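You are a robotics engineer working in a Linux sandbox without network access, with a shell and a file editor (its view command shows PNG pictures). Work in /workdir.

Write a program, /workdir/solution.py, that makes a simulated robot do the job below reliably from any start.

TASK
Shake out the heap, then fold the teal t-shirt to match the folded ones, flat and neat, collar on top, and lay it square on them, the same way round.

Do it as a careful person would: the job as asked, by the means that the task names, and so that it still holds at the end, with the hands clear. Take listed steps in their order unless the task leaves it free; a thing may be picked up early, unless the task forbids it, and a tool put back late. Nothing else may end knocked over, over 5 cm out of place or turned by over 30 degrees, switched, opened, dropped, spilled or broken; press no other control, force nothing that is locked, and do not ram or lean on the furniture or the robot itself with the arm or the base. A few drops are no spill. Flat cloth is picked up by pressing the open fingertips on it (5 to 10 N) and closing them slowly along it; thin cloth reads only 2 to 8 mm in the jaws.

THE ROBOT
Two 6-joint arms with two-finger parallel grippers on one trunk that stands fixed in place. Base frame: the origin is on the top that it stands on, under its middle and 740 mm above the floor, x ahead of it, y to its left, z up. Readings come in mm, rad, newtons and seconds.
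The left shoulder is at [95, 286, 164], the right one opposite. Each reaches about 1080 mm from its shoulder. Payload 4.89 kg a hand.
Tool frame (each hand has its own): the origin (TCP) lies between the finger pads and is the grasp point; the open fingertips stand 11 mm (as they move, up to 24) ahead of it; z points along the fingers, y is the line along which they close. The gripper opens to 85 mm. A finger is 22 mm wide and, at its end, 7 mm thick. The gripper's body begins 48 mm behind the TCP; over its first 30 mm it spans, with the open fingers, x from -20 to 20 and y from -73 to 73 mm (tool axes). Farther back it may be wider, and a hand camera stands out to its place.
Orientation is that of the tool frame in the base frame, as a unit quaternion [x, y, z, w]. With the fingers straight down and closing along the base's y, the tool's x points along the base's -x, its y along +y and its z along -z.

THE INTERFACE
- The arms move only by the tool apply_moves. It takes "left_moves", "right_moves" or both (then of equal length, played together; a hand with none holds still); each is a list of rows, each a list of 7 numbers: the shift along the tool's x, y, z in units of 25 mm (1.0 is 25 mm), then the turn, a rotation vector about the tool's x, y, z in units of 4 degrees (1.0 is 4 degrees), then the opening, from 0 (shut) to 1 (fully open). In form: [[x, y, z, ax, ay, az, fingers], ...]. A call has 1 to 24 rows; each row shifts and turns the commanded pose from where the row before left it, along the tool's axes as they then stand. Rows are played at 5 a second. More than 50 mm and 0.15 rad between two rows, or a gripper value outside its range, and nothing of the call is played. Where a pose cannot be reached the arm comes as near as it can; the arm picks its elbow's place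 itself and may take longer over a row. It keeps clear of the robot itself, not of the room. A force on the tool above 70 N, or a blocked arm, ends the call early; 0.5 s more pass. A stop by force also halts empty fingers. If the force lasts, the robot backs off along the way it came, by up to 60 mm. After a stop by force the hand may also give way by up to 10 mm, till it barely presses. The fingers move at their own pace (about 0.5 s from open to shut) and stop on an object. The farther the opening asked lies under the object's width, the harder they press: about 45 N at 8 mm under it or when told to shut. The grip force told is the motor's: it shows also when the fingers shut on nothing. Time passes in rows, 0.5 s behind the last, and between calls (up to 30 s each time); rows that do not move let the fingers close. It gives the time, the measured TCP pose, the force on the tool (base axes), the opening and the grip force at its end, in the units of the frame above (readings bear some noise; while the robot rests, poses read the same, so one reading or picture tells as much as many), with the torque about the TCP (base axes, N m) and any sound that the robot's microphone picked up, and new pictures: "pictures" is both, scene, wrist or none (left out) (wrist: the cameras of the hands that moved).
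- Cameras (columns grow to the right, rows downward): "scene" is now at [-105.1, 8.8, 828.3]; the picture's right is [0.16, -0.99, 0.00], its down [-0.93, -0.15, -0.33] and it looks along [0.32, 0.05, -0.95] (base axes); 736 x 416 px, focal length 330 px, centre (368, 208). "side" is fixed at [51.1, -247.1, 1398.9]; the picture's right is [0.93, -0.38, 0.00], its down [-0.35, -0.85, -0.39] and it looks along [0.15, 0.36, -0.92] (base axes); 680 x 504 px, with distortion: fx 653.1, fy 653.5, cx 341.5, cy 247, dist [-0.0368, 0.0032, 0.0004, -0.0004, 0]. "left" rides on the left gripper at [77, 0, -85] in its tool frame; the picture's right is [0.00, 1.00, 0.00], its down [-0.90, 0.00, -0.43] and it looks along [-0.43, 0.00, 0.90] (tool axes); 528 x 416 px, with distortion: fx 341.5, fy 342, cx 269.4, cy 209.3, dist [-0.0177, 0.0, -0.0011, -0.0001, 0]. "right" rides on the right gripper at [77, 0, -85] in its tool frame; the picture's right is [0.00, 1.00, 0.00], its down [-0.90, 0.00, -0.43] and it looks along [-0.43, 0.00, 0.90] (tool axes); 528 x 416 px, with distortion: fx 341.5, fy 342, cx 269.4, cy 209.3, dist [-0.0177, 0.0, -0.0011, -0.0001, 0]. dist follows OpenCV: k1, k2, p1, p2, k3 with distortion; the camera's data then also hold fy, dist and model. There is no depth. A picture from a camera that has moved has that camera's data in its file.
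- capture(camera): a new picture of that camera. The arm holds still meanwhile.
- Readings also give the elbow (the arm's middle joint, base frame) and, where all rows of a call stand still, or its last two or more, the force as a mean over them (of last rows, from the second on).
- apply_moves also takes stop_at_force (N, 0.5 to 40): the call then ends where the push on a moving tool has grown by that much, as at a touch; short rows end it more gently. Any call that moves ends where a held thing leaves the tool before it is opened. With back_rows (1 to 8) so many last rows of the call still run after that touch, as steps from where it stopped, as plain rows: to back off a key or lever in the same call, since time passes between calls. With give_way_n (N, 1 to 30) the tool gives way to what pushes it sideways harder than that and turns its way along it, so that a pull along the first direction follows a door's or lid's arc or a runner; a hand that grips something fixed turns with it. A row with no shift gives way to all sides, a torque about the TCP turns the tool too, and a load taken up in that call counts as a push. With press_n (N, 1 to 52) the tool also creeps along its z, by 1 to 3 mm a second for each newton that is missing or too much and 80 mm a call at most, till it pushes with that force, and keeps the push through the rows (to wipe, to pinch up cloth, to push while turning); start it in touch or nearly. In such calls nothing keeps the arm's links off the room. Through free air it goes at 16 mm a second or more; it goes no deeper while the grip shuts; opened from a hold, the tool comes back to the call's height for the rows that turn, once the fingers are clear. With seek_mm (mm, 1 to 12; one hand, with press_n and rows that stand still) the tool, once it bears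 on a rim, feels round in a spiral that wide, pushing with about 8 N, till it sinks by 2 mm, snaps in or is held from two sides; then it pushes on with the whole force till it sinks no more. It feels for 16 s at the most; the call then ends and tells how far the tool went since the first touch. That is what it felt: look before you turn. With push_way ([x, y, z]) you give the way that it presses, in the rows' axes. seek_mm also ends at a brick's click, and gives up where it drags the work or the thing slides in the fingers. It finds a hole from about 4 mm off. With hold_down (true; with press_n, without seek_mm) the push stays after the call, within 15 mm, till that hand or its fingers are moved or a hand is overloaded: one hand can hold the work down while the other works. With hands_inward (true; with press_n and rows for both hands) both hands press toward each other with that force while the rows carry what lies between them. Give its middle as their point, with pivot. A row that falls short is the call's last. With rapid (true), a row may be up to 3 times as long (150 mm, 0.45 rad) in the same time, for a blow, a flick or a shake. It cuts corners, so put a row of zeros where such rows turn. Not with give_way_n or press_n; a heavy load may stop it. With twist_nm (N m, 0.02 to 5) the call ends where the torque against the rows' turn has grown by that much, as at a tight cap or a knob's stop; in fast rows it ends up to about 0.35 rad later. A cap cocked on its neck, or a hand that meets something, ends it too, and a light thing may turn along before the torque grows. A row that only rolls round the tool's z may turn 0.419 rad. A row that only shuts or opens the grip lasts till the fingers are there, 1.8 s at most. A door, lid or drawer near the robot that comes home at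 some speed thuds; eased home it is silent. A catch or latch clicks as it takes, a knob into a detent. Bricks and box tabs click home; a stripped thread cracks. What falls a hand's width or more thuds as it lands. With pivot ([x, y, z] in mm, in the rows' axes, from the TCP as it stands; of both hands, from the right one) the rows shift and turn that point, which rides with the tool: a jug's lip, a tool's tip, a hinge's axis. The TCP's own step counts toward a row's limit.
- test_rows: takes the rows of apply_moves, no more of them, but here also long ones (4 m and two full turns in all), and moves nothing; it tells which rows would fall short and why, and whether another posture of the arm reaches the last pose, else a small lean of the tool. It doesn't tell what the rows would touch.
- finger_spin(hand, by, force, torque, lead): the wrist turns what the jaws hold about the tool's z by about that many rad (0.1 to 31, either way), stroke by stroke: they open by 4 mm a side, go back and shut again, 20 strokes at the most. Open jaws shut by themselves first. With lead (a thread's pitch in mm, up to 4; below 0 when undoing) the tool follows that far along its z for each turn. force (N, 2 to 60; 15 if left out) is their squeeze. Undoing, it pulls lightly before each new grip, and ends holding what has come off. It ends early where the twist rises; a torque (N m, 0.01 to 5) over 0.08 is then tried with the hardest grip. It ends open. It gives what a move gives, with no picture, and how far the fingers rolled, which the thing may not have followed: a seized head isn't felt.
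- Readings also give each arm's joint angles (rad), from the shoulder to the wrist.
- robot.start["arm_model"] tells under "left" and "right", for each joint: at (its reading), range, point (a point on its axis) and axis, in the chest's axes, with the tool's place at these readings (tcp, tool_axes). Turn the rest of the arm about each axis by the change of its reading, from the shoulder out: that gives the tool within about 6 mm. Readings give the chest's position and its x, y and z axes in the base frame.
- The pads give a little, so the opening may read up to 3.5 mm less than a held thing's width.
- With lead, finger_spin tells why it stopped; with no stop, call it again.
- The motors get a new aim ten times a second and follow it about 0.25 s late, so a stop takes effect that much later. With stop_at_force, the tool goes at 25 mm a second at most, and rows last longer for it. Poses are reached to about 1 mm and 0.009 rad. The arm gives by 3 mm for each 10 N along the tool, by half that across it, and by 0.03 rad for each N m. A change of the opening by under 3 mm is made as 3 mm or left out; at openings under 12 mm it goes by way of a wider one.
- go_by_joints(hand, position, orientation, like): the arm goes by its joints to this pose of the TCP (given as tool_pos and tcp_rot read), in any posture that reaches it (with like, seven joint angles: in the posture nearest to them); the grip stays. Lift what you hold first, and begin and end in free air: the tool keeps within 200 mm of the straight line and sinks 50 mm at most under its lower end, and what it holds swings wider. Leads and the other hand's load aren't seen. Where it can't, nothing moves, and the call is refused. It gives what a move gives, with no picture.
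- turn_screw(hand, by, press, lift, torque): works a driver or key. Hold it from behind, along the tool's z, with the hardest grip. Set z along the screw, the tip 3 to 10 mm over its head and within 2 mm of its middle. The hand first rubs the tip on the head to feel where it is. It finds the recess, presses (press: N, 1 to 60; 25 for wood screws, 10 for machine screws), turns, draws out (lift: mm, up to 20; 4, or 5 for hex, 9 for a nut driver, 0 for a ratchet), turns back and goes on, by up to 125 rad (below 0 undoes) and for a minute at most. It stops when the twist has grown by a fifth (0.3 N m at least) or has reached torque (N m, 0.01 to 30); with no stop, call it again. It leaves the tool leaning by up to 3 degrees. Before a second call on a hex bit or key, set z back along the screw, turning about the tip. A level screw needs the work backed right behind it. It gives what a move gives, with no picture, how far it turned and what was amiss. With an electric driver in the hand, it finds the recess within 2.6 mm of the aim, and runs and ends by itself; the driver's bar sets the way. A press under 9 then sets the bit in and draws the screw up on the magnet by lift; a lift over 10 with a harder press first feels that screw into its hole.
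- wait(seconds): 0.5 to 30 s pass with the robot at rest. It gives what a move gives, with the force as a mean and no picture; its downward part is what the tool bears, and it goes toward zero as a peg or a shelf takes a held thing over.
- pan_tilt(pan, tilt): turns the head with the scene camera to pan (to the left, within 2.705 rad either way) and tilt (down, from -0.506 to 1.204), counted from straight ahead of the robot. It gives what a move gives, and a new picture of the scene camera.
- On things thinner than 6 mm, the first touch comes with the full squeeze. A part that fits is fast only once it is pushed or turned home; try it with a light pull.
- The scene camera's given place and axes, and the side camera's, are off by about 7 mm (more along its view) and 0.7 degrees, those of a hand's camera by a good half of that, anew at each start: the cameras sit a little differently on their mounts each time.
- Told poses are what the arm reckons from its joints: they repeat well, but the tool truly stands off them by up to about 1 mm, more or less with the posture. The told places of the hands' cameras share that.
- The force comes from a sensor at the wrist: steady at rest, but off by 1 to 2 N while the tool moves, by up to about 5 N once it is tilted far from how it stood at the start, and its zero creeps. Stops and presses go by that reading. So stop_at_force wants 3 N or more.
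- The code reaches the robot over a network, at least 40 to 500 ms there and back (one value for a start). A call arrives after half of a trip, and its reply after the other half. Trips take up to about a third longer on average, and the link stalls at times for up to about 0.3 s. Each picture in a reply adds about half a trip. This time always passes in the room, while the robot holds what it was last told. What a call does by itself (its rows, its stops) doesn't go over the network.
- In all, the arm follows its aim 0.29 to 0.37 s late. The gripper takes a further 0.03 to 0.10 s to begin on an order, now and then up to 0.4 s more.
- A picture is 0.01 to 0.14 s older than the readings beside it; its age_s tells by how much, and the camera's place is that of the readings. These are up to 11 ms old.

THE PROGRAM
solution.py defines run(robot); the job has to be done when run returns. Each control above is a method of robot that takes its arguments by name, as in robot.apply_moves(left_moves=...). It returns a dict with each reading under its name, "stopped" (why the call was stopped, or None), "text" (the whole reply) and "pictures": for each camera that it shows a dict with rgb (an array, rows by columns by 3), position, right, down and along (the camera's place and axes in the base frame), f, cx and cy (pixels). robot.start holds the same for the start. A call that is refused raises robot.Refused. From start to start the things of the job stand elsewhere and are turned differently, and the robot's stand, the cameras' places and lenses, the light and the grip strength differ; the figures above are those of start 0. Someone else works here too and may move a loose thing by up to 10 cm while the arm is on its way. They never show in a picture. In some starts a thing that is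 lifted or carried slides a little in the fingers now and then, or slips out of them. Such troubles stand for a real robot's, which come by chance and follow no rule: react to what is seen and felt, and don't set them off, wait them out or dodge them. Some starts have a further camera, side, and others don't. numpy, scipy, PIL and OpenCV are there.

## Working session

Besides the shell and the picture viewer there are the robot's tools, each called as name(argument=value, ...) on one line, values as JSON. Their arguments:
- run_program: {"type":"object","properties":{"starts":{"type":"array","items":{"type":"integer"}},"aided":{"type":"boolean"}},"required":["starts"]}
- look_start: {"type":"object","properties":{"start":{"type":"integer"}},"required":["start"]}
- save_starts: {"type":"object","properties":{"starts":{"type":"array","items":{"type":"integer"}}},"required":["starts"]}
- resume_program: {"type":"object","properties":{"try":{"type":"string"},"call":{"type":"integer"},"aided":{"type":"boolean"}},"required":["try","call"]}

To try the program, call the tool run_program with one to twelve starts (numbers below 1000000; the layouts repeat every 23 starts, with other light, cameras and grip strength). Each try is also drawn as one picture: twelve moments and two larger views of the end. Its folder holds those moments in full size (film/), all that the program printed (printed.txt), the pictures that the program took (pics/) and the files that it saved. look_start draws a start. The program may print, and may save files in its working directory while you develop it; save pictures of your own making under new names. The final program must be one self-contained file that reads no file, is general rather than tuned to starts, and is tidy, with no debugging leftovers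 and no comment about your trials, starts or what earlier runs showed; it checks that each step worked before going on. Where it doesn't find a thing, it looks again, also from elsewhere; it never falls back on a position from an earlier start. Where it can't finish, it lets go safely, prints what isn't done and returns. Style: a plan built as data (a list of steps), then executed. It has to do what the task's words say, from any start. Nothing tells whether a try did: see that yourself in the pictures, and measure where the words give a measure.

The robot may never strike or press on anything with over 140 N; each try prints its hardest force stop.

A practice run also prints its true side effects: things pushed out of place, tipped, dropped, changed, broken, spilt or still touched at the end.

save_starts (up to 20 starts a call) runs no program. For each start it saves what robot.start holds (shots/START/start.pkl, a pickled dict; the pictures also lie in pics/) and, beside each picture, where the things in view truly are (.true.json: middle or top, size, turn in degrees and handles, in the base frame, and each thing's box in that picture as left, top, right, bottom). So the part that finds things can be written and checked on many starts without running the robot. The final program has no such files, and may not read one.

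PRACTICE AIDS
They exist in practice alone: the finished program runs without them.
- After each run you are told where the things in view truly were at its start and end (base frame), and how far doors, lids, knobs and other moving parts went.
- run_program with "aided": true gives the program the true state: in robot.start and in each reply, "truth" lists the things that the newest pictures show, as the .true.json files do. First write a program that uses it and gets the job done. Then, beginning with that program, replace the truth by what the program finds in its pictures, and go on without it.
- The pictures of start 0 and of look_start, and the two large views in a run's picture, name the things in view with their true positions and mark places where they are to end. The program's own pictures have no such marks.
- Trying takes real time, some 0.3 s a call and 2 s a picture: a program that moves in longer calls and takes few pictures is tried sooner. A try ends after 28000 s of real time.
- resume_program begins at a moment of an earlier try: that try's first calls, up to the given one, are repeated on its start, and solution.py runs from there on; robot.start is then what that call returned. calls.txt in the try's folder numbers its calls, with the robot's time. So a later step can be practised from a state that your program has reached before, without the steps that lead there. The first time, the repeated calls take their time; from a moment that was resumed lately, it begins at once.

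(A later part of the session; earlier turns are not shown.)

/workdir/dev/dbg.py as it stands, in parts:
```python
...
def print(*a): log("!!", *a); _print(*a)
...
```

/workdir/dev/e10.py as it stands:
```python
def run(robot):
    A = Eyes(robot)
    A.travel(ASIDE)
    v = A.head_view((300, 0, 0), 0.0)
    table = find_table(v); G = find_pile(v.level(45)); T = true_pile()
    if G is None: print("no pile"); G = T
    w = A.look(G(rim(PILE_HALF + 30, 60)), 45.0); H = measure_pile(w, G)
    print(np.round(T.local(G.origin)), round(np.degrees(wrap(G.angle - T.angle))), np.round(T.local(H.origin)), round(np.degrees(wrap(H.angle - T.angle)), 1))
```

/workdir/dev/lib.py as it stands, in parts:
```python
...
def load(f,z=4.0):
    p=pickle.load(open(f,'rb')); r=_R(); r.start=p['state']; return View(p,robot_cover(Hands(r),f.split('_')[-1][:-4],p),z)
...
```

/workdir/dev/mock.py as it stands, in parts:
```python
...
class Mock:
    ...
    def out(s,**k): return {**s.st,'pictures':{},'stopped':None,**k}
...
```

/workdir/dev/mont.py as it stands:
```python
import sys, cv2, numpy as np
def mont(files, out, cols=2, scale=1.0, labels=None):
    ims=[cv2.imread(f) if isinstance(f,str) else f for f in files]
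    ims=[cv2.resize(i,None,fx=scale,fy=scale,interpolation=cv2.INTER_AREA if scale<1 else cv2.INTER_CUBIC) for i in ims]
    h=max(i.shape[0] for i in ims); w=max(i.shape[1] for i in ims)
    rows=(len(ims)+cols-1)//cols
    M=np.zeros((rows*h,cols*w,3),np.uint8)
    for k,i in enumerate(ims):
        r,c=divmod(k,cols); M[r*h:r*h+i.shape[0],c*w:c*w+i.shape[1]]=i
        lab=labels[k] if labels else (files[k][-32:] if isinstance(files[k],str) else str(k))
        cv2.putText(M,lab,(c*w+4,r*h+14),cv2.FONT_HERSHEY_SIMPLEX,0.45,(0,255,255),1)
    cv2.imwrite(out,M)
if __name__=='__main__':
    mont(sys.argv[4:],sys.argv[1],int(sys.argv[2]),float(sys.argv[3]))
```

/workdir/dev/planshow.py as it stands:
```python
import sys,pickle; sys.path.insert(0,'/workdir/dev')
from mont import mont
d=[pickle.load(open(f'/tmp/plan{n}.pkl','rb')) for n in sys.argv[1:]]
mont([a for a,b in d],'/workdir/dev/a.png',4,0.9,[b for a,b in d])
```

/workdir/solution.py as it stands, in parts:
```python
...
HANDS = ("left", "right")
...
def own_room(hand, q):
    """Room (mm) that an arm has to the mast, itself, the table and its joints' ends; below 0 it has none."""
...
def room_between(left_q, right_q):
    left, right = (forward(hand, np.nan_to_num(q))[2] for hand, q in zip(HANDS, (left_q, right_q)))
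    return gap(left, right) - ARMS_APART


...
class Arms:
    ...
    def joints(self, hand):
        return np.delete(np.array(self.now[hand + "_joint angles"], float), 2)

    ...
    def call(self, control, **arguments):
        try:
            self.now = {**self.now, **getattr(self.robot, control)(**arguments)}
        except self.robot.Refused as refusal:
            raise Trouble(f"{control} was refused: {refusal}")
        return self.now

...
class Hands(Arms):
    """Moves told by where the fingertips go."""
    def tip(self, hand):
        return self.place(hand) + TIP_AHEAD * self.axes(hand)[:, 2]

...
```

View /workdir/dev/a.png

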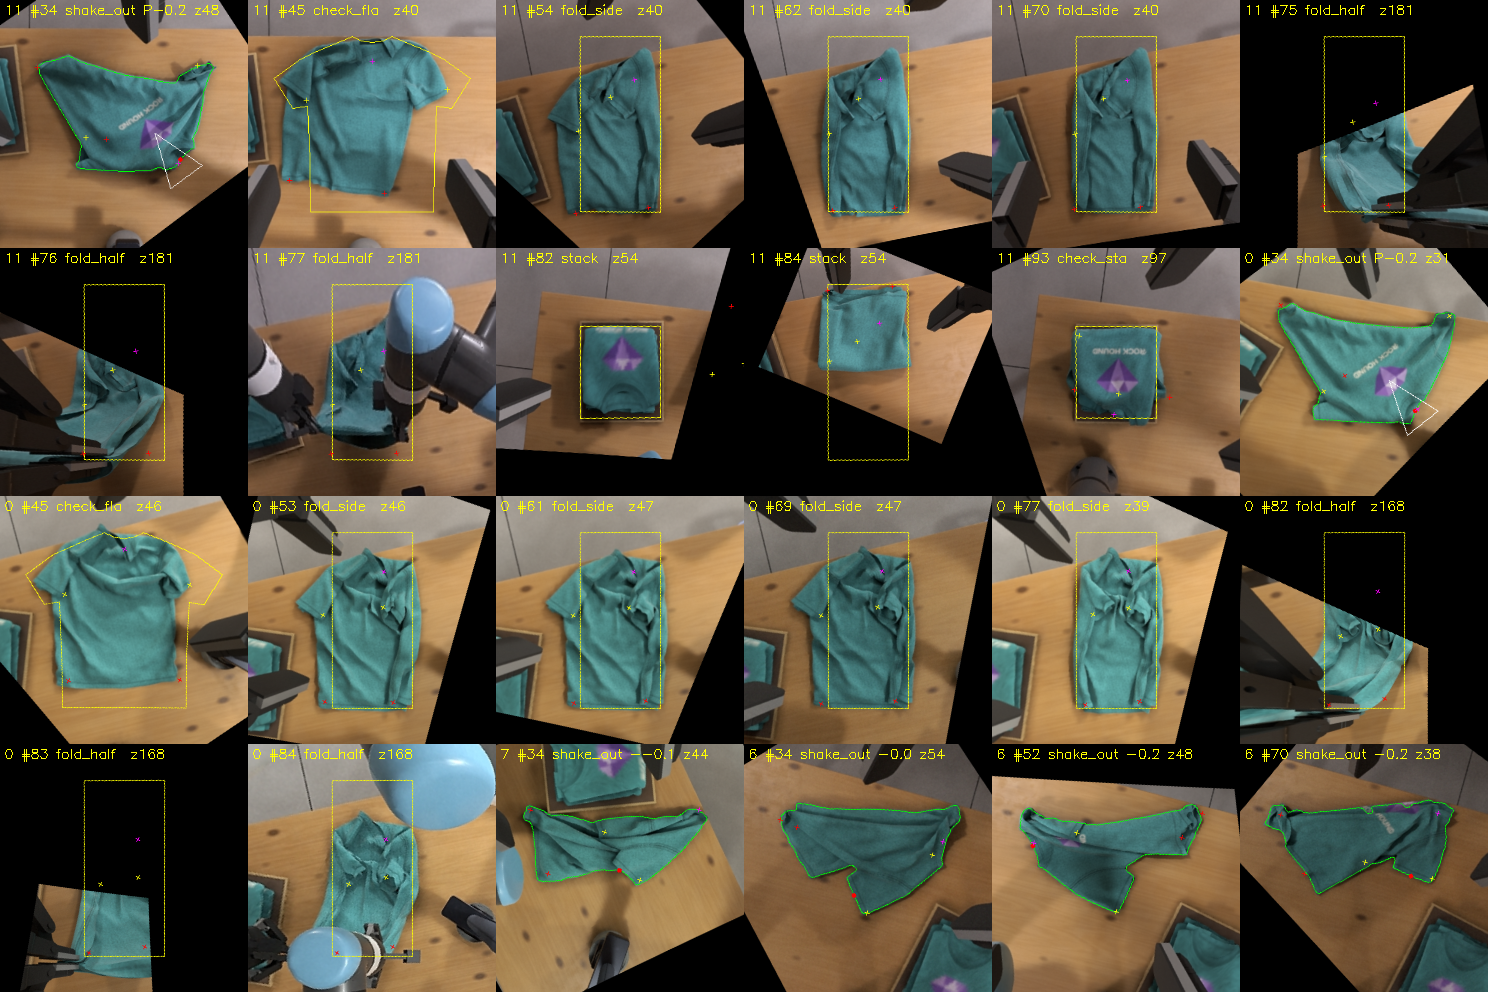

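```bash
cd /workdir; ls /tmp/plan*.pkl | wc -l; python3 dev/planshow.py 0 2 3 7 8 9 10 15 17 19 6 1; grep -h "STOP\|!!" runs/015_start{1,2,3,7}/log.txt | cut -c1-250
```

```text
23
!! shake it out and lay it face down: the shoulders do not show
!! lay it half open: no room for the arms on this way
!! take hold of the shirt: the cloth is not in the fingers
!! Not done: shake it out and lay it face down; check that it lies flat; fold the right side in; fold the left side in; fold it in half; lay it on the pile; check it on the pile
!! lay it half open: an arm fell short
!! take hold of the shirt: the cloth is not in the fingers
!! take hold of the shirt: the cloth is not in the fingers
!! take hold of the shirt: the cloth is not in the fingers
!! survey the table: no place on the table is fit for folding
!! survey the table: no place on the table is fit for folding
!! survey the table: no place on the table is fit for folding
!! survey the table: no place on the table is fit for folding
!! Not done: survey the table; take hold of the shirt; find two corners; lay it half open; shake it out and lay it face down; check that it lies flat; fold the right side in; fold the left side in; fold it in half; lay it on the pile; check it on the
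!! lay it half open: an arm fell short
!! take hold of the shirt: the cloth is not in the fingers
!! take hold of the shirt: the cloth is not in the fingers
!! take hold of the shirt: the cloth is not in the fingers
!! survey the table: no place on the table is fit for folding
!! survey the table: no place on the table is fit for folding
!! survey the table: no place on the table is fit for folding
!! survey the table: no place on the table is fit for folding
!! Not done: survey the table; take hold of the shirt; find two corners; lay it half open; shake it out and lay it face down; check that it lies flat; fold the right side in; fold the left side in; fold it in half; lay it on the pile; check it on the
!! shake it out and lay it face down: the shoulders do not show
!! take hold of the shirt: the cloth is not in the fingers
!! take hold of the shirt: the cloth is not in the fingers
!! take hold of the shirt: the cloth is not in the fingers
!! take hold of the shirt: the cloth is not in the fingers
!! take hold of the shirt: the cloth is not in the fingers
!! Not done: take hold of the shirt; find two corners; lay it half open; shake it out and lay it face down; check that it lies flat; fold the right side in; fold the left side in; fold it in half; lay it on the pile; check it on the pile
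```

View /workdir/dev/a.png

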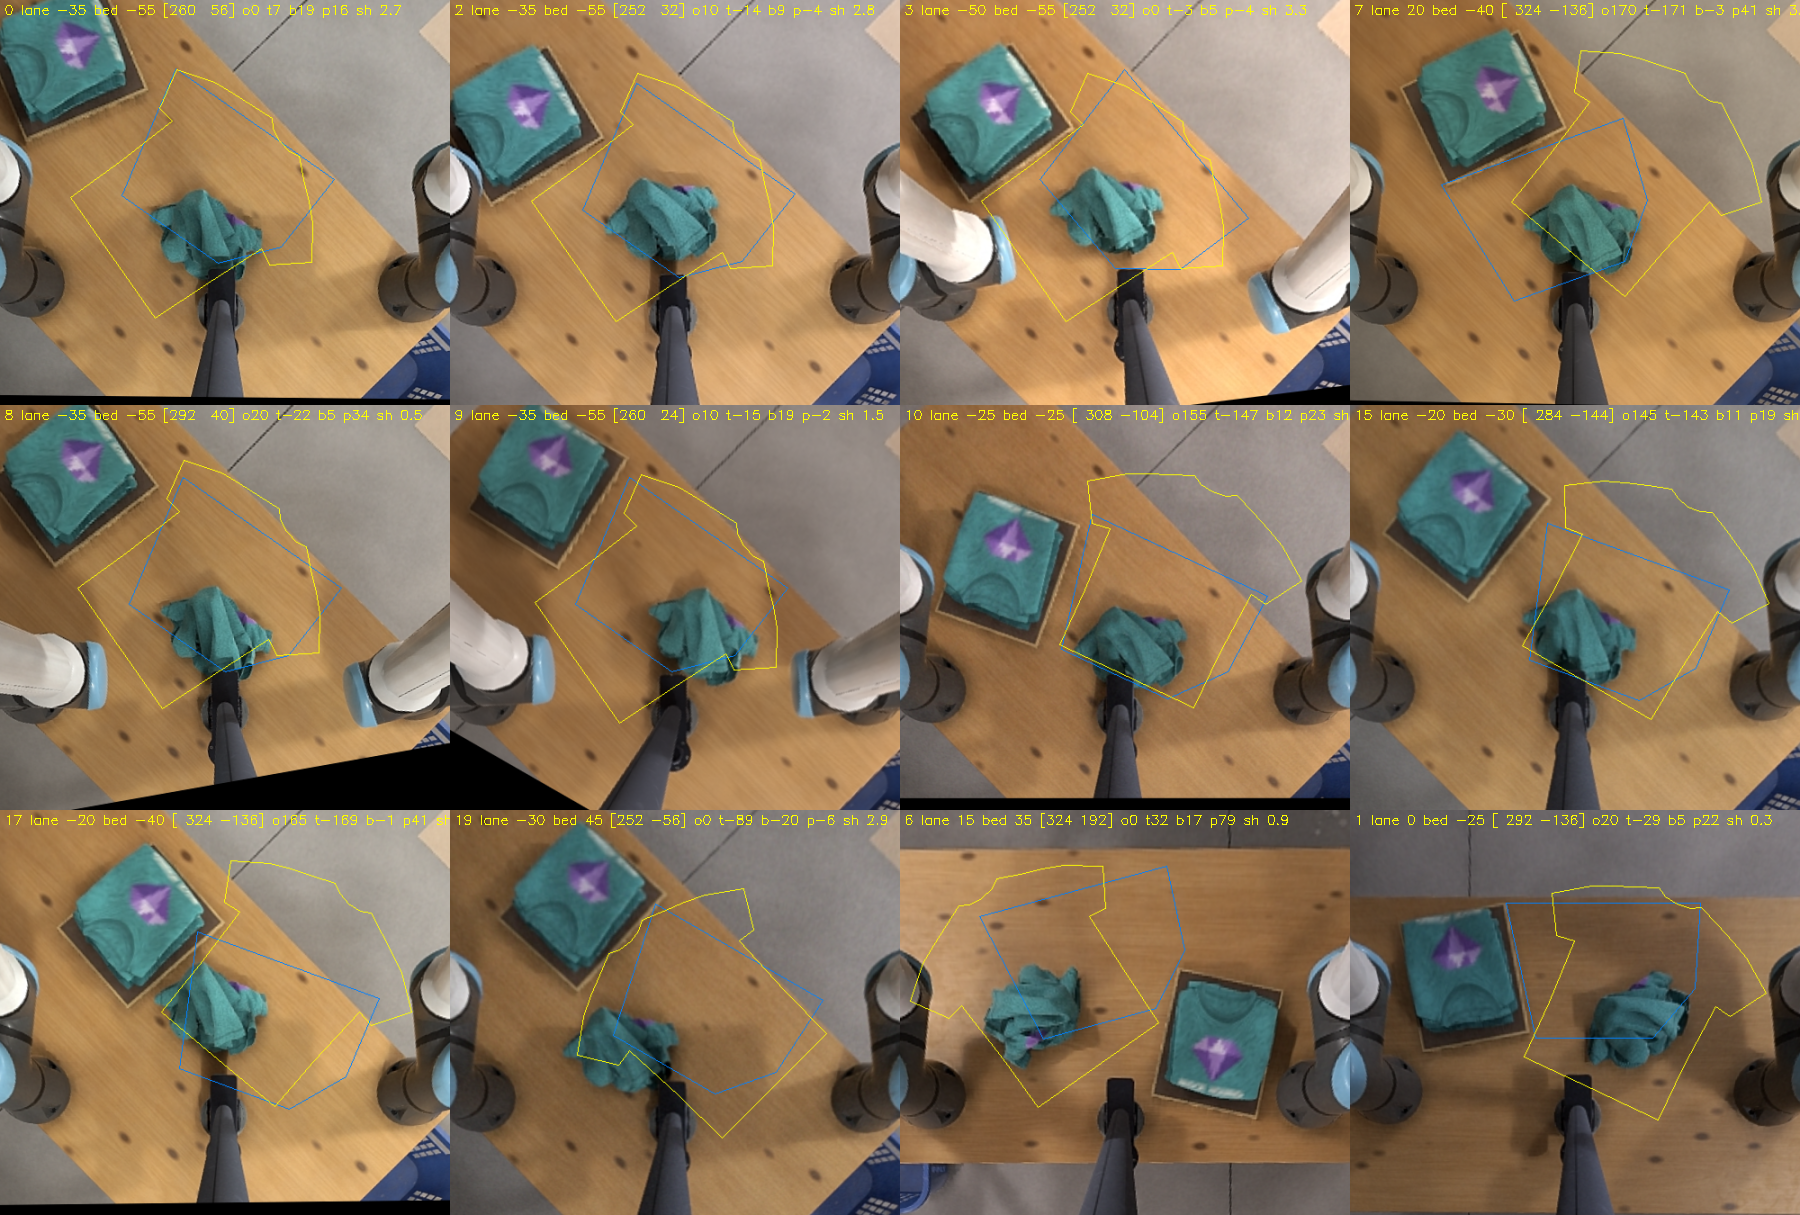

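```bash
cd /workdir; grep -n "^def \|^    def \|\"\"\"" dev/x_fold.py dev/x_base.py dev/e[5-9].py dev/e10.py | cut -c1-170; ls runs | sed 's/_start.*//' | uniq -c; head -20 dev/oshow.py; which gcc cc g++ clang; python3 -c "import numba" 
```

```text
dev/x_fold.py:3:def take(A, ways, w=42, press=7, hands=None):
dev/x_fold.py:11:def over(start, end, yaw, z1, lean, hs=0.36, z0=6):
dev/x_fold.py:15:def leave(way, d, rel):
dev/x_fold.py:19:def letgo(A, poses, rel, w=0.4):
dev/x_fold.py:22:def side_fold(A, F, L, sg, rel, half=104):
dev/x_fold.py:30:def half_fold(A, F, L, rel):
dev/x_fold.py:37:def transfer(A, F, L, G, two, rel, w=60):
dev/x_fold.py:48:def fold_all(A, c, rel, two, pile):
dev/x_fold.py:58:def true_pile():
dev/x_base.py:4:def goodyaw(h, xy, yaw):
dev/x_base.py:7:def pinch(A, spots, w=45, press=7, z=6, fix=True):
dev/x_base.py:14:def corners(A, tilt=1.05):
dev/x_base.py:16:def parkpose(h): return (at((560, 520 * SIDE[h]), 300), fingers_down(0))
dev/x_base.py:17:def park(A, hands=HANDS):
dev/x_base.py:19:def inl(h, a): return np.array([0.3, -SIDE[h]]) * a
dev/x_base.py:20:def lay(A, x0, x1, drop, yaws, lean=0.5, z=14):
dev/x_base.py:23:def release(A, hands=HANDS):
dev/x_base.py:26:def box(c, hx, hy): return np.array(c) + np.array([[sx * hx, sy * hy] for sx in (-1, -.5, 0, .5, 1) for sy in (-1, -.5, 0, .5, 1) if max(abs(sx), abs(sy)
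dev/x_base.py:27:def look(A, c, hx=260, hy=280, z=4.0):
dev/x_base.py:32:def to_diagonal(A, hold, C, x1):
dev/x_base.py:50:def shake(A, kind):
dev/x_base.py:51:    def rows(h, steps): return [list(A.axes(h).T @ np.array(s, float) / 25) + [0, 0, 0, 0] for s in steps]
dev/e5.py:2:def tipz(w): return 24 - 13 * (w / 85) ** 2.2
dev/e5.py:3:def goodyaw(h, xy, yaw):
dev/e5.py:6:def pinch(A, spots, w=45, press=7, close=1, pics=False):
dev/e5.py:13:def corners(A, tilt=1.05):
dev/e5.py:15:def park(A, hands=HANDS):
dev/e5.py:17:def inl(h, a): return np.array([0.3, -SIDE[h]]) * a
dev/e5.py:18:def lay(A, x0, x1, drop, yaws):
dev/e5.py:21:def release(A):
dev/e5.py:24:def run(robot):
dev/e6.py:1:def run(robot):
dev/e7.py:1:def run(robot):
dev/e8.py:1:def run(robot):
dev/e9.py:3:def rooms(q):
dev/e9.py:8:def run(robot):
dev/e10.py:1:def run(robot):
      1 003
      3 004
      8 005
      5 006
      5 007
      6 008
     12 009
      1 010
      1 011
     12 012
      6 013
     12 014
     12 015
import sys,glob,pickle,cv2,re,os
sys.path.insert(0,'/workdir/dev')
from mont import mont; from util import *
# usage: oshow.py cols res x0,x1,y0,y1 run:calls ...
cols,res=int(sys.argv[1]),float(sys.argv[2]); x0,x1,y0,y1=map(float,sys.argv[3].split(',')); ims=[];labs=[]
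for spec in sys.argv[4:]:
    run,calls=spec.split(':')
    for d in sorted(glob.glob('/workdir/runs/'+run)):
        fs=sorted(glob.glob(d+'/p[0-9]*.pkl')); sel=[]
        for c in calls.split(','):
            if c.startswith('-'): sel+=fs[int(c):][:1]; continue
            m=re.match(r'(\d+)(?:-(\d+))?([a-z]*)',c); a=int(m[1]); b=int(m[2] or a)
            sel+=[f for f in fs if a<=int(os.path.basename(f)[1:4])<=b and m[3] in os.path.basename(f)[4:]]
        for f in sel:
            p=pickle.load(open(f,'rb')); im=ortho(p,float(os.environ.get('Z',5)),x0,x1,y0,y1,res)
            T=p['state'].get('truth') or []
            for t in (T if isinstance(T,list) else T['things']):
                if t['name']=='teal t-shirt':
                    for k,P in enumerate(t['own_corners']+[t['neck']]):
                        cv2.drawMarker(im,(int((y1-P[1])/res),int((x1-P[0])/res)),[(0,0,255),(0,0,255),(0,255,255),(0,255,255),(255,0,255)][k],cv2.MARKER_CROSS,10,1)which: no gcc in (/usr/local/sbin:/usr/local/bin:/usr/sbin:/usr/bin:/sbin:/bin)
which: no cc in (/usr/local/sbin:/usr/local/bin:/usr/sbin:/usr/bin:/sbin:/bin)
which: no g++ in (/usr/local/sbin:/usr/local/bin:/usr/sbin:/usr/bin:/sbin:/bin)
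which: no clang in (/usr/local/sbin:/usr/local/bin:/usr/sbin:/usr/bin:/sbin:/bin)
Traceback (most recent call last):
  File "<string>", line 1, in <module>
    import numba
ModuleNotFoundError: No module named 'numba'
```

```bash
cd /workdir; sed -n 19,70p dev/x_base.py; cat dev/e8.py; ls runs/012_start11 runs/009_start11 | tr '\n' ' '
```

```text
def inl(h, a): return np.array([0.3, -SIDE[h]]) * a
def lay(A, x0, x1, drop, yaws, lean=0.5, z=14):
    y = {h: A.tip(h)[1] - 3 * SIDE[h] for h in HANDS}; s = np.sign(x1 - x0)
    A.carry({h: [(at((x0, y[h]), drop + 10), yaws[h], inl(h, .2)), (at((x0 + 0.45 * (x1 - x0), y[h]), 0.4 * drop), yaws[h], inl(h, .2)), (at((x1, y[h]), z), yaws[h], inl(h, .05) + [-lean * s, 0])] for h in HANDS})
def release(A, hands=HANDS):
    A.grip({h: 0.4 for h in hands})
    A.shift({h: 60 * UP - 50 * A.axes(h)[:, 2] for h in hands}, speed=400)
def box(c, hx, hy): return np.array(c) + np.array([[sx * hx, sy * hy] for sx in (-1, -.5, 0, .5, 1) for sy in (-1, -.5, 0, .5, 1) if max(abs(sx), abs(sy)) == 1 and (sx > -.4 or abs(sy) < 1 or hy < 200)])
def look(A, c, hx=260, hy=280, z=4.0):
    v = A.look(box(c, hx, hy), z)
    m = ndimage.binary_fill_holes(max(blobs(grown(grown(v.teal | v.purple, 4), -4)), key=lambda b: sample(depth_in(b), c)))
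    log("area", area(m))
    return v, m
def to_diagonal(A, hold, C, x1):
    c = np.array(truth(A.robot.start)["centre"][:2]); free = OTHER[hold]
    A.travel({hold: (at(c, 120), fingers_down(-0.8 * SIDE[hold])), free: (at((520, 330 * SIDE[free]), 300), fingers_down(-0.5 * SIDE[free]))}, opening={hold: 0.45})
    A.shift({hold: -60 * UP}); A.grip({hold: 0})
    for k in range(2):
        free = OTHER[hold]; d = np.array([0.3, 0.95 * SIDE[hold]]); T = C - 60 * d; yw = -0.8 * SIDE[hold]
        A.carry({hold: [(at(T, 400), yw, inl(hold, .2)), (at(T, 590), yw, inl(hold, .4))]}, speed=450)
        P = corners(A, 0.7); i = np.argmin(P[:, 2]) if k == 0 else np.argmin(P[:2, 2]); length = 590 - P[i, 2]; log("length", length)
        A.carry({hold: [(at(T, length - 10), yw, inl(hold, .3)), (at(T + 200 * d, length - 200), yw, inl(hold, .3))]})
        P = corners(A)
        pinch(A, {free: (P[i, :2] + 8 * d, bearing(d) + np.pi / 2 * (k == 1))})
        if k == 0:
            A.send({free: [[0, 0, -1.8, 0, 0, 0, 0]] * 3, hold: [[0] * 6 + [1]] * 3})
            A.travel({hold: (at(C + [150, 380 * SIDE[hold]], 330), fingers_down(-0.5 * SIDE[hold]))})
            hold = free
    yaws = {h: A.yaw(h) for h in HANDS}
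    A.carry({h: [(at((330, C[1] + 190 * SIDE[h]), 380), yaws[h], inl(h, .3))] for h in HANDS}, speed=350)
    lay(A, x1 - 300, x1, 320, yaws); release(A)
def shake(A, kind):
    def rows(h, steps): return [list(A.axes(h).T @ np.array(s, float) / 25) + [0, 0, 0, 0] for s in steps]
    if kind == 1: steps = [[0, 0, 70], [0, 0, 0], [0, 0, -70], [0, 0, 0]] * 2
    if kind == 2: steps = [[90, 0, 30], [0, 0, 0], [-90, 0, -30], [0, 0, 0]] * 2
    A.send({h: rows(h, steps + [[0, 0, 0]] * 3) for h in HANDS}, rapid=True)
def run(robot):
    k = [11, 12, 14, 37, 4, 20, 34, 35, 60, 57, 58, 43].index(START)
    rel = k % 2; two = (k // 2) % 2; log("variant", rel, two)
    A = Eyes(robot); C = np.array([350., -60.])
    to_diagonal(A, "left", C, 520)
    v, m = look(A, (360, -60), 220, 260); L = outline(m); N = np.array(truth(A.now)["neck"][:2]); i = np.argmin(norm(L - N)); n = len(L)
    S = []
    for sg in (1, -1):
        j = i + sg * int(180 / CELL); t = unit(L[(j + 8) % n] - L[(j - 8) % n]); S.append((L[j % n] + 8 * perp(t), bearing(t)))
    S.sort(key=lambda s: -s[0][1]); log("spots", S)
    pinch(A, dict(zip(HANDS, S)), w=42)
    sep = A.tip("left") - A.tip("right"); turn = np.pi / 2 - bearing(sep); yaws = {h: A.yaw(h) + turn for h in HANDS}; half = norm(sep) / 2
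    yaws = {h: np.pi / 2 * np.sign(np.sin(yaws[h])) for h in HANDS}
    A.carry({h: [(A.tip(h) + 150 * UP, A.yaw(h), inl(h, .1)), (at((330, -60 + (half - 15) * SIDE[h]), 500), yaws[h], inl(h, .3))] for h in HANDS}, speed=350)
    shake(A, 2)
    A.shift({h: [0, 40 * SIDE[h], 0] for h in HANDS}, stop_at_force=3, speed=40); log("span", 2 * half, norm(A.tip("left") - A.tip("right")))
    x1 = {11: 545, 12: 575, 14: 570, 4: 555, 20: 530}[START % 23]
    lay(A, x1 - 420, x1, 440, yaws); release(A)
    fold_all(A, (x1 - 178, -60), rel, two, true_pile())
runs/009_start11: calls.txt film film.png log.txt p005_scene.pkl p007_scene.pkl p014_scene.pkl p016_scene.pkl p026_right.pkl p032_scene.pkl pics printed.txt solution.py  runs/012_start11: calls.txt film film.png log.txt p005_scene.pkl p007_scene.pkl p014_scene.pkl p016_scene.pkl p025_left.pkl p036_left.pkl p050_left.pkl p058_right.pkl p064_scene.pkl p070_left.pkl pics printed.txt solution.py 
```

```bash
cd /workdir; python3 dev/oshow.py 6 2.5 40,660,-370,250 '012_*:25,26,36,37' 2>&1 | tail -3
```

```text
(no output)
```

View /workdir/dev/a.png

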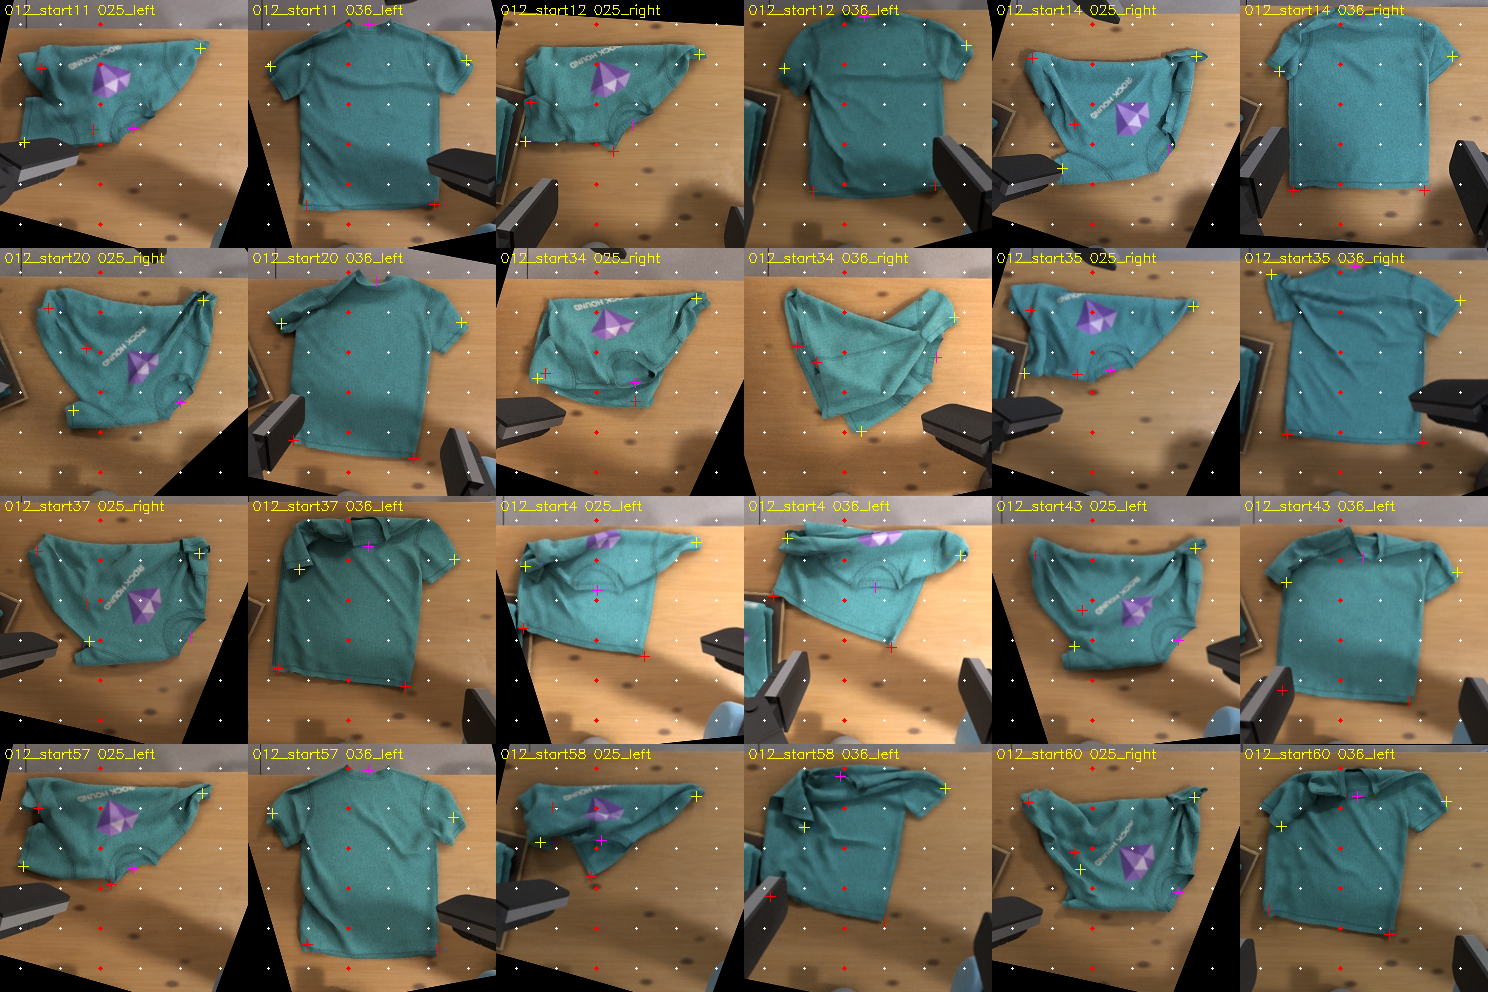

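```bash
cd /workdir; grep -v truth runs/015_start2/log.txt | sed -n '27,48p' | cut -c1-200; echo; grep -v truth runs/015_start7/log.txt | sed -n '44,66p' | cut -c1-200; grep -n "" runs/015_start2/calls.txt | sed -n '30,32p' | cut -c1-400
```

```text
#27 t=68.5 real=435 cpu=17  pinch<take_far_tip<find_corners | l [316, 113, 6] F[0.6, -0.9, 5.8] w2.4
#28 t=69.9 real=449 cpu=17  find_corners | l [316, 114, 128] F[0.3, -0.6, -0.6] w2.4
#29 t=71.7 real=467 cpu=17  lay_open | l [369, 171, 389] F[-0.3, -1.6, 0.6] w2.4 | r [124, -120, 390] F[0.5, 1.3, -1.4] w2.9
#30 t=74.7 real=497 cpu=17  put<lay_open | l [448, 135, 85] F[-0.3, -0.9, 0.3] w2.4 | r [168, -189, 91] F[-0.1, 0.5, -0.1] w2.9
!! lay it half open: an arm fell short
#31 t=76.1 real=512 cpu=17  grip<let_go | l [448, 136, 85] F[0.2, -0.7, 0.2] w42.4 | r [168, -189, 91] F[-0.3, 0.6, -0.1] w42.9
#32 t=77.3 real=516 cpu=17  shift<let_go | l [448, 136, 151] F[0.5, -0.7, -0.1] w42.4 | r [168, -189, 150] F[0.3, 0.6, -0.8] w42.9
#33 t=80.1 real=519 cpu=17  travel<grab_heap<take_hold | l [231, 770, 307] F[0.5, -0.5, -0.1] w85.1 | r [228, -769, 309] F[-0.1, 0.2, 0.0] w84.8
#34 t=81.4 real=521 cpu=17  head_view<grab_heap<take_hold
#35 t=84.6 real=524 cpu=17  travel<approach<grab_heap<take_hold | l [277, -2, 78] F[-0.1, -0.4, -0.1] w38.4 | r [229, -770, 308] F[-0.5, 0.1, 0.2] w84.8
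#36 t=85.7 real=525 cpu=17  approach<grab_heap<take_hold | l [275, -5, 38] F[0.1, -0.3, 0.6] w38.4
#37 t=87.1 real=526 cpu=17  grip<grab_heap<take_hold | l [275, -5, 38] F[0.2, -0.6, 0.4] w0.0
#38 t=88.5 real=528 cpu=17  grip<grab_heap<take_hold | l [275, -5, 38] F[0.2, -0.6, 0.3] w42.4
#39 t=90.2 real=529 cpu=17  grab_heap<take_hold | l [275, -5, 33] F[-0.3, -0.9, 0.3] w0.0
!! take hold of the shirt: the cloth is not in the fingers
#40 t=91.6 real=532 cpu=17  grip<let_go | l [275, -5, 33] F[-0.3, -0.8, -0.1] w41.9
#41 t=93.1 real=533 cpu=17  shift<let_go | l [275, -5, 150] F[-0.2, -0.8, -0.5] w41.9
#42 t=96.0 real=537 cpu=17  travel<grab_heap<take_hold | l [229, 770, 311] F[0.5, -1.0, -0.4] w85.1 | r [230, -770, 308] F[-0.3, -0.3, 0.1] w84.8
#43 t=97.3 real=539 cpu=17  head_view<grab_heap<take_hold
#44 t=100.5 real=542 cpu=17  travel<approach<grab_heap<take_hold | l [283, 5, 78] F[0.5, -0.6, -0.3] w38.4 | r [230, -770, 308] F[-0.1, 0.2, 0.1] w84.8
#45 t=101.6 real=543 cpu=17  approach<grab_heap<take_hold | l [286, 3, 38] F[0.0, -0.4, 0.1] w38.4
#46 t=103.0 real=545 cpu=17  grip<grab_heap<take_hold | l [286, 3, 38] F[0.0, -0.4, 0.2] w0.0

#42 t=115.7 real=746 cpu=32  grip<let_go | l [228, 117, 9] F[-0.6, 0.7, 0.9] w42.0
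#43 t=117.2 real=757 cpu=32  shift<let_go | l [228, 118, 146] F[-0.6, 0.5, -0.1] w42.0
#44 t=119.9 real=764 cpu=32  travel<grab_heap<take_hold | l [232, 769, 309] F[-0.4, 0.3, 0.1] w85.1 | r [230, -770, 308] F[0.2, -0.2, 0.1] w84.7
#45 t=121.1 real=766 cpu=32  head_view<grab_heap<take_hold
#46 t=124.1 real=770 cpu=32  travel<approach<grab_heap<take_hold | l [320, 38, 76] F[0.0, 1.1, -0.3] w38.0 | r [230, -770, 308] F[0.2, -0.7, 0.4] w84.7
#47 t=125.2 real=773 cpu=32  approach<grab_heap<take_hold | l [318, 35, 39] F[-0.2, 0.3, 0.3] w38.0
#48 t=126.6 real=783 cpu=32  grip<grab_heap<take_hold | l [318, 35, 38] F[-0.2, 0.4, 0.2] w0.0
#49 t=127.8 real=789 cpu=32  grip<grab_heap<take_hold | l [318, 35, 38] F[-0.2, 0.5, 0.4] w42.0
#50 t=129.7 real=802 cpu=32  grab_heap<take_hold | l [318, 35, 31] F[-0.4, 1.2, 0.0] w0.0
!! take hold of the shirt: the cloth is not in the fingers
#51 t=131.1 real=810 cpu=32  grip<let_go | l [318, 35, 31] F[-0.5, 1.3, -0.3] w42.4
#52 t=132.6 real=817 cpu=32  shift<let_go | l [318, 36, 150] F[0.1, 0.8, -0.3] w42.4
#53 t=135.6 real=819 cpu=32  travel<grab_heap<take_hold | l [230, 770, 307] F[0.5, 0.2, -0.2] w85.1 | r [229, -770, 308] F[0.2, -0.7, 0.5] w84.7
#54 t=136.8 real=821 cpu=32  head_view<grab_heap<take_hold
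#55 t=139.9 real=823 cpu=32  travel<approach<grab_heap<take_hold | l [233, 74, 80] F[0.3, 0.5, -0.3] w38.4 | r [230, -770, 308] F[-0.2, 0.0, 0.0] w84.7
#56 t=140.9 real=826 cpu=32  approach<grab_heap<take_hold | l [230, 74, 38] F[-0.4, 0.9, 0.2] w38.4
#57 t=142.8 real=838 cpu=32  grip<grab_heap<take_hold | l [230, 74, 38] F[-0.4, 1.0, 0.0] w0.0
#58 t=144.0 real=845 cpu=32  grip<grab_heap<take_hold | l [230, 74, 38] F[-0.4, 0.8, 0.0] w42.0
#59 t=148.2 real=879 cpu=32  grab_heap<take_hold | l [229, 74, 9] F[-0.9, 0.3, 5.2] w0.0
!! take hold of the shirt: the cloth is not in the fingers
#60 t=150.6 real=902 cpu=32  grip<let_go | l [230, 73, 9] F[0.5, 0.6, 0.6] w42.8
#61 t=152.0 real=916 cpu=32  shift<let_go | l [230, 74, 148] F[0.0, 0.2, -1.1] w42.8
#62 t=154.8 real=919 cpu=32  travel<survey | l [232, 770, 307] F[-0.5, 0.7, 0.1] w85.1 | r [231, -770, 308] F[0.3, 0.0, 0.8] w84.7
30:30 74.7 s apply_moves
31:31 76.1 s apply_moves
32:32 77.3 s apply_moves
```

```bash
cd /workdir; python3 - <<'E'
import cv2,glob,sys
sys.path.insert(0,'dev')
from mont import mont
ims=[];labs=[]
for n in (2,3,7):
    fs=sorted(glob.glob(f'runs/015_start{n}/film/*'))
    print(len(fs),fs[-1])
    for f in (fs[4],fs[6],fs[-1]): ims.append(cv2.imread(f)); labs.append(f[5:])
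print([i.shape for i in ims])
mont(ims,'dev/a.png',3,0.7,labs)
E
```

```text
12 runs/015_start2/film/11_274s.png
12 runs/015_start3/film/11_272s.png
12 runs/015_start7/film/11_221s.png
[(400, 640, 3), (400, 640, 3), (400, 640, 3), (400, 640, 3), (400, 640, 3), (400, 640, 3), (400, 640, 3), (400, 640, 3), (400, 640, 3)]
```

View /workdir/dev/a.png

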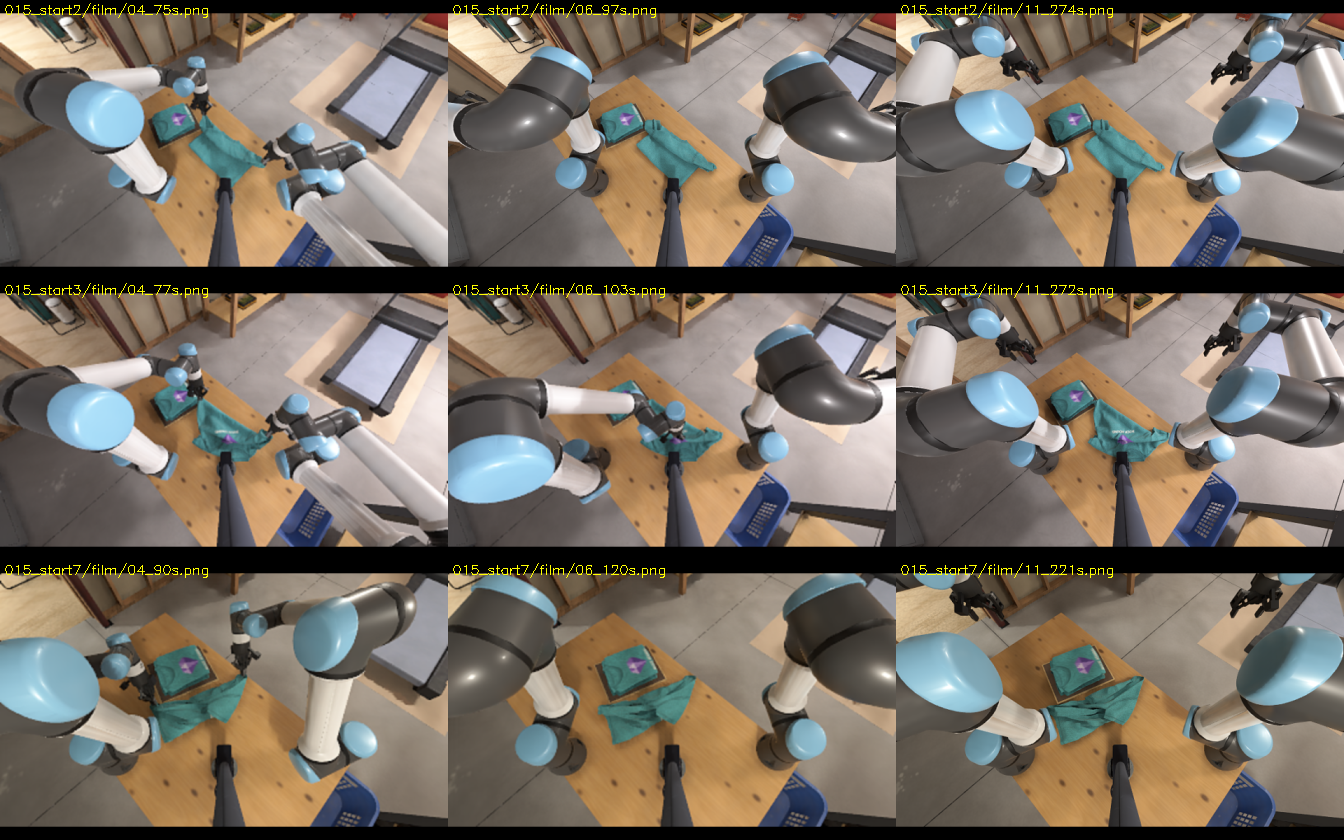

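```bash
cd /workdir; cat > dev/replay.py <<'E'
"""replay.py rundir lastcall: runs that try's program against its saved pictures; prints the joint track of the last call."""
import sys
args=sys.argv[1:]; sys.argv=sys.argv[:1]
src=open('/workdir/dev/mock.py').read().split("if __name__")[0]; exec(src)
d='/workdir/runs/'+args[0]; last=int(args[1]); n=int(d.split('start')[1])
class Done(BaseException): pass
class R(Mock):
    k=0
    def released(s): pass
    def saved(s):
        s.k+=1; f=glob.glob(d+f'/p{s.k:03d}_*.pkl')[0]; p=pickle.load(open(f,'rb')); s.st.update(p['state']); return s.out(pictures={f.split('_')[-1][:-4]:p})
    def capture(s,camera): return s.saved()
    def pan_tilt(s,**k): return s.saved()
    def apply_moves(s,**k):
        s.k+=1
        if s.k==last:
            for i in range(len(next(iter(k.values())))):
                Mock.apply_moves(s,**{a:(b[i:i+1] if a.endswith('moves') else b) for a,b in k.items()}); H=Hands(s); H.now=s.st
                print(i,*[f"{h} {H.tip(h).astype(int)} q{np.round(H.joints(h),2)} own{own_room(h,H.joints(h))[0]:.0f}" for h in HANDS],'btw %.0f'%room_between(H.joints('left'),H.joints('right'))[0])
            raise Done
        return Mock.apply_moves(s,**k)
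os.makedirs(f'/tmp/rp_start{n}',exist_ok=True); os.chdir(f'/tmp/rp_start{n}')
try: runpy.run_path(d+'/solution.py')['run'](R(n))
except Done: pass
E
export OMP_NUM_THREADS=1; python3 dev/replay.py 015_start2 30 & python3 dev/replay.py 015_start3 30 > /tmp/o3; wait; cat /tmp/o3; grep "^#30" runs/015_start3/log.txt
```

```text
0 left [343 202 368] q[ 0.05 -0.4   1.77  1.28  1.31 -0.36] own135 right [  87 -101  368] q[ 0.63 -0.82  2.06  1.46  1.16 -0.12] own100 btw 304
1 left [319 234 347] q[-0.02 -0.5   1.87  1.27  1.35 -0.44] own130 right [ 52 -83 347] q[ 0.74 -0.82  2.13  1.55  1.1  -0.  ] own68 btw 279
2 left [302 258 323] q[-0.09 -0.58  1.96  1.29  1.39 -0.5 ] own126 right [ 26 -70 323] q[ 0.82 -0.81  2.21  1.65  1.06  0.09] own41 btw 255
3 left [321 242 286] q[-0.02 -0.52  2.04  1.43  1.38 -0.43] own128 right [ 45 -86 286] q[ 0.83 -0.81  2.27  1.7   1.17  0.08] own53 btw 276
4 left [340 226 249] q[ 0.03 -0.45  2.1   1.57  1.38 -0.38] own129 right [  64 -102  248] q[ 0.83 -0.81  2.34  1.76  1.28  0.07] own63 btw 279
5 left [359 210 212] q[ 0.08 -0.36  2.15  1.72  1.37 -0.33] own130 right [  83 -118  211] q[ 0.85 -0.8   2.41  1.83  1.39  0.07] own74 btw 288
6 left [378 194 175] q[ 0.12 -0.26  2.18  1.86  1.37 -0.29] own131 right [ 102 -134  174] q[ 0.86 -0.77  2.49  1.93  1.49  0.07] own81 btw 289
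7 left [397 178 138] q[ 0.15 -0.15  2.2   2.    1.37 -0.25] own132 right [ 121 -150  137] q[ 0.87 -0.73  2.57  2.04  1.6   0.08] own72 btw 293
8 left [422 157 109] q[ 0.23  0.02  2.11  2.03  1.42 -0.18] own129 right [ 145 -171  109] q[ 0.62 -0.8   2.65  2.01  1.5  -0.17] own42 btw 320
9 left [448 135  85] q[ 0.3   0.19  1.97  1.98  1.49 -0.11] own125 right [ 172 -193   85] q[ 0.28 -0.84  2.69  1.89  1.37 -0.51] own15 btw 322
10 left [475 113  61] q[ 0.36  0.36  1.81  1.89  1.55 -0.04] own122 right [ 199 -216   61] q[ 0.02 -0.74  2.71  1.85  1.32 -0.79] own15 btw 317
11 left [502  90  37] q[0.41 0.52 1.62 1.77 1.6  0.01] own105 right [ 225 -238   37] q[-0.14 -0.51  2.69  1.9   1.31 -0.97] own39 btw 310
12 left [529  68  13] q[0.45 0.69 1.41 1.62 1.64 0.06] own75 right [ 252 -261   13] q[-0.24 -0.24  2.64  1.98  1.32 -1.09] own58 btw 303
0 left [275 187 368] q[ 0.12 -0.57  1.87  1.27  1.3  -0.15] own139 right [  76 -156  368] q[ 1.07 -0.77  2.01  1.5   1.66  0.26] own102 btw 303
1 left [245 214 347] q[ 0.05 -0.68  1.96  1.23  1.34 -0.22] own135 right [  38 -144  347] q[ 1.27 -0.71  2.03  1.53  1.69  0.45] own73 btw 314
2 left [225 235 323] q[-0.01 -0.77  2.04  1.21  1.37 -0.28] own132 right [  10 -137  323] q[ 1.38 -0.66  2.06  1.57  1.69  0.57] own57 btw 305
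3 left [246 222 286] q[ 0.05 -0.72  2.12  1.37  1.37 -0.22] own133 right [  31 -149  286] q[ 1.28 -0.7   2.16  1.6   1.69  0.47] own69 btw 319
4 left [268 210 248] q[ 0.1  -0.65  2.2   1.52  1.36 -0.17] own134 right [  53 -162  248] q[ 1.18 -0.74  2.26  1.64  1.68  0.37] own82 btw 319
5 left [290 197 211] q[ 0.14 -0.56  2.26  1.69  1.36 -0.13] own134 right [  75 -174  211] q[ 1.07 -0.77  2.36  1.69  1.69  0.27] own96 btw 317
6 left [311 185 174] q[ 0.17 -0.45  2.31  1.85  1.36 -0.09] own135 right [  96 -187  174] q[ 0.97 -0.79  2.45  1.76  1.69  0.16] own83 btw 315
7 left [333 172 137] q[ 0.2  -0.32  2.34  2.02  1.36 -0.07] own136 right [ 118 -199  137] q[ 0.86 -0.78  2.55  1.84  1.7   0.06] own56 btw 313
8 left [361 156 109] q[ 0.26 -0.13  2.26  2.06  1.41 -0.01] own133 right [ 146 -215  109] q[ 0.55 -0.85  2.62  1.83  1.59 -0.25] own26 btw 311
9 left [391 139  85] q[0.32 0.07 2.12 2.02 1.46 0.04] own130 right [ 176 -233   84] q[ 0.21 -0.85  2.66  1.78  1.48 -0.59] own11 btw 308
10 left [421 121  61] q[0.36 0.25 1.97 1.94 1.5  0.09] own128 right [ 206 -250   60] q[-0.02 -0.69  2.67  1.81  1.42 -0.83] own22 btw 305
11 left [451 104  37] q[0.39 0.42 1.79 1.83 1.54 0.12] own105 right [ 236 -267   37] q[-0.16 -0.44  2.65  1.89  1.4  -0.99] own52 btw 302
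12 left [481  87  14] q[0.42 0.58 1.6  1.69 1.57 0.15] own75 right [ 266 -285   13] q[-0.24 -0.16  2.57  1.95  1.39 -1.08] own58 btw 300
#30 t=77.0 real=546 cpu=22  put<lay_open | l [389, 139, 85] F[0.1, 0.2, 0.7] w3.6 | r [163, -226, 95] F[0.1, 0.6, 1.3] w3.2
```

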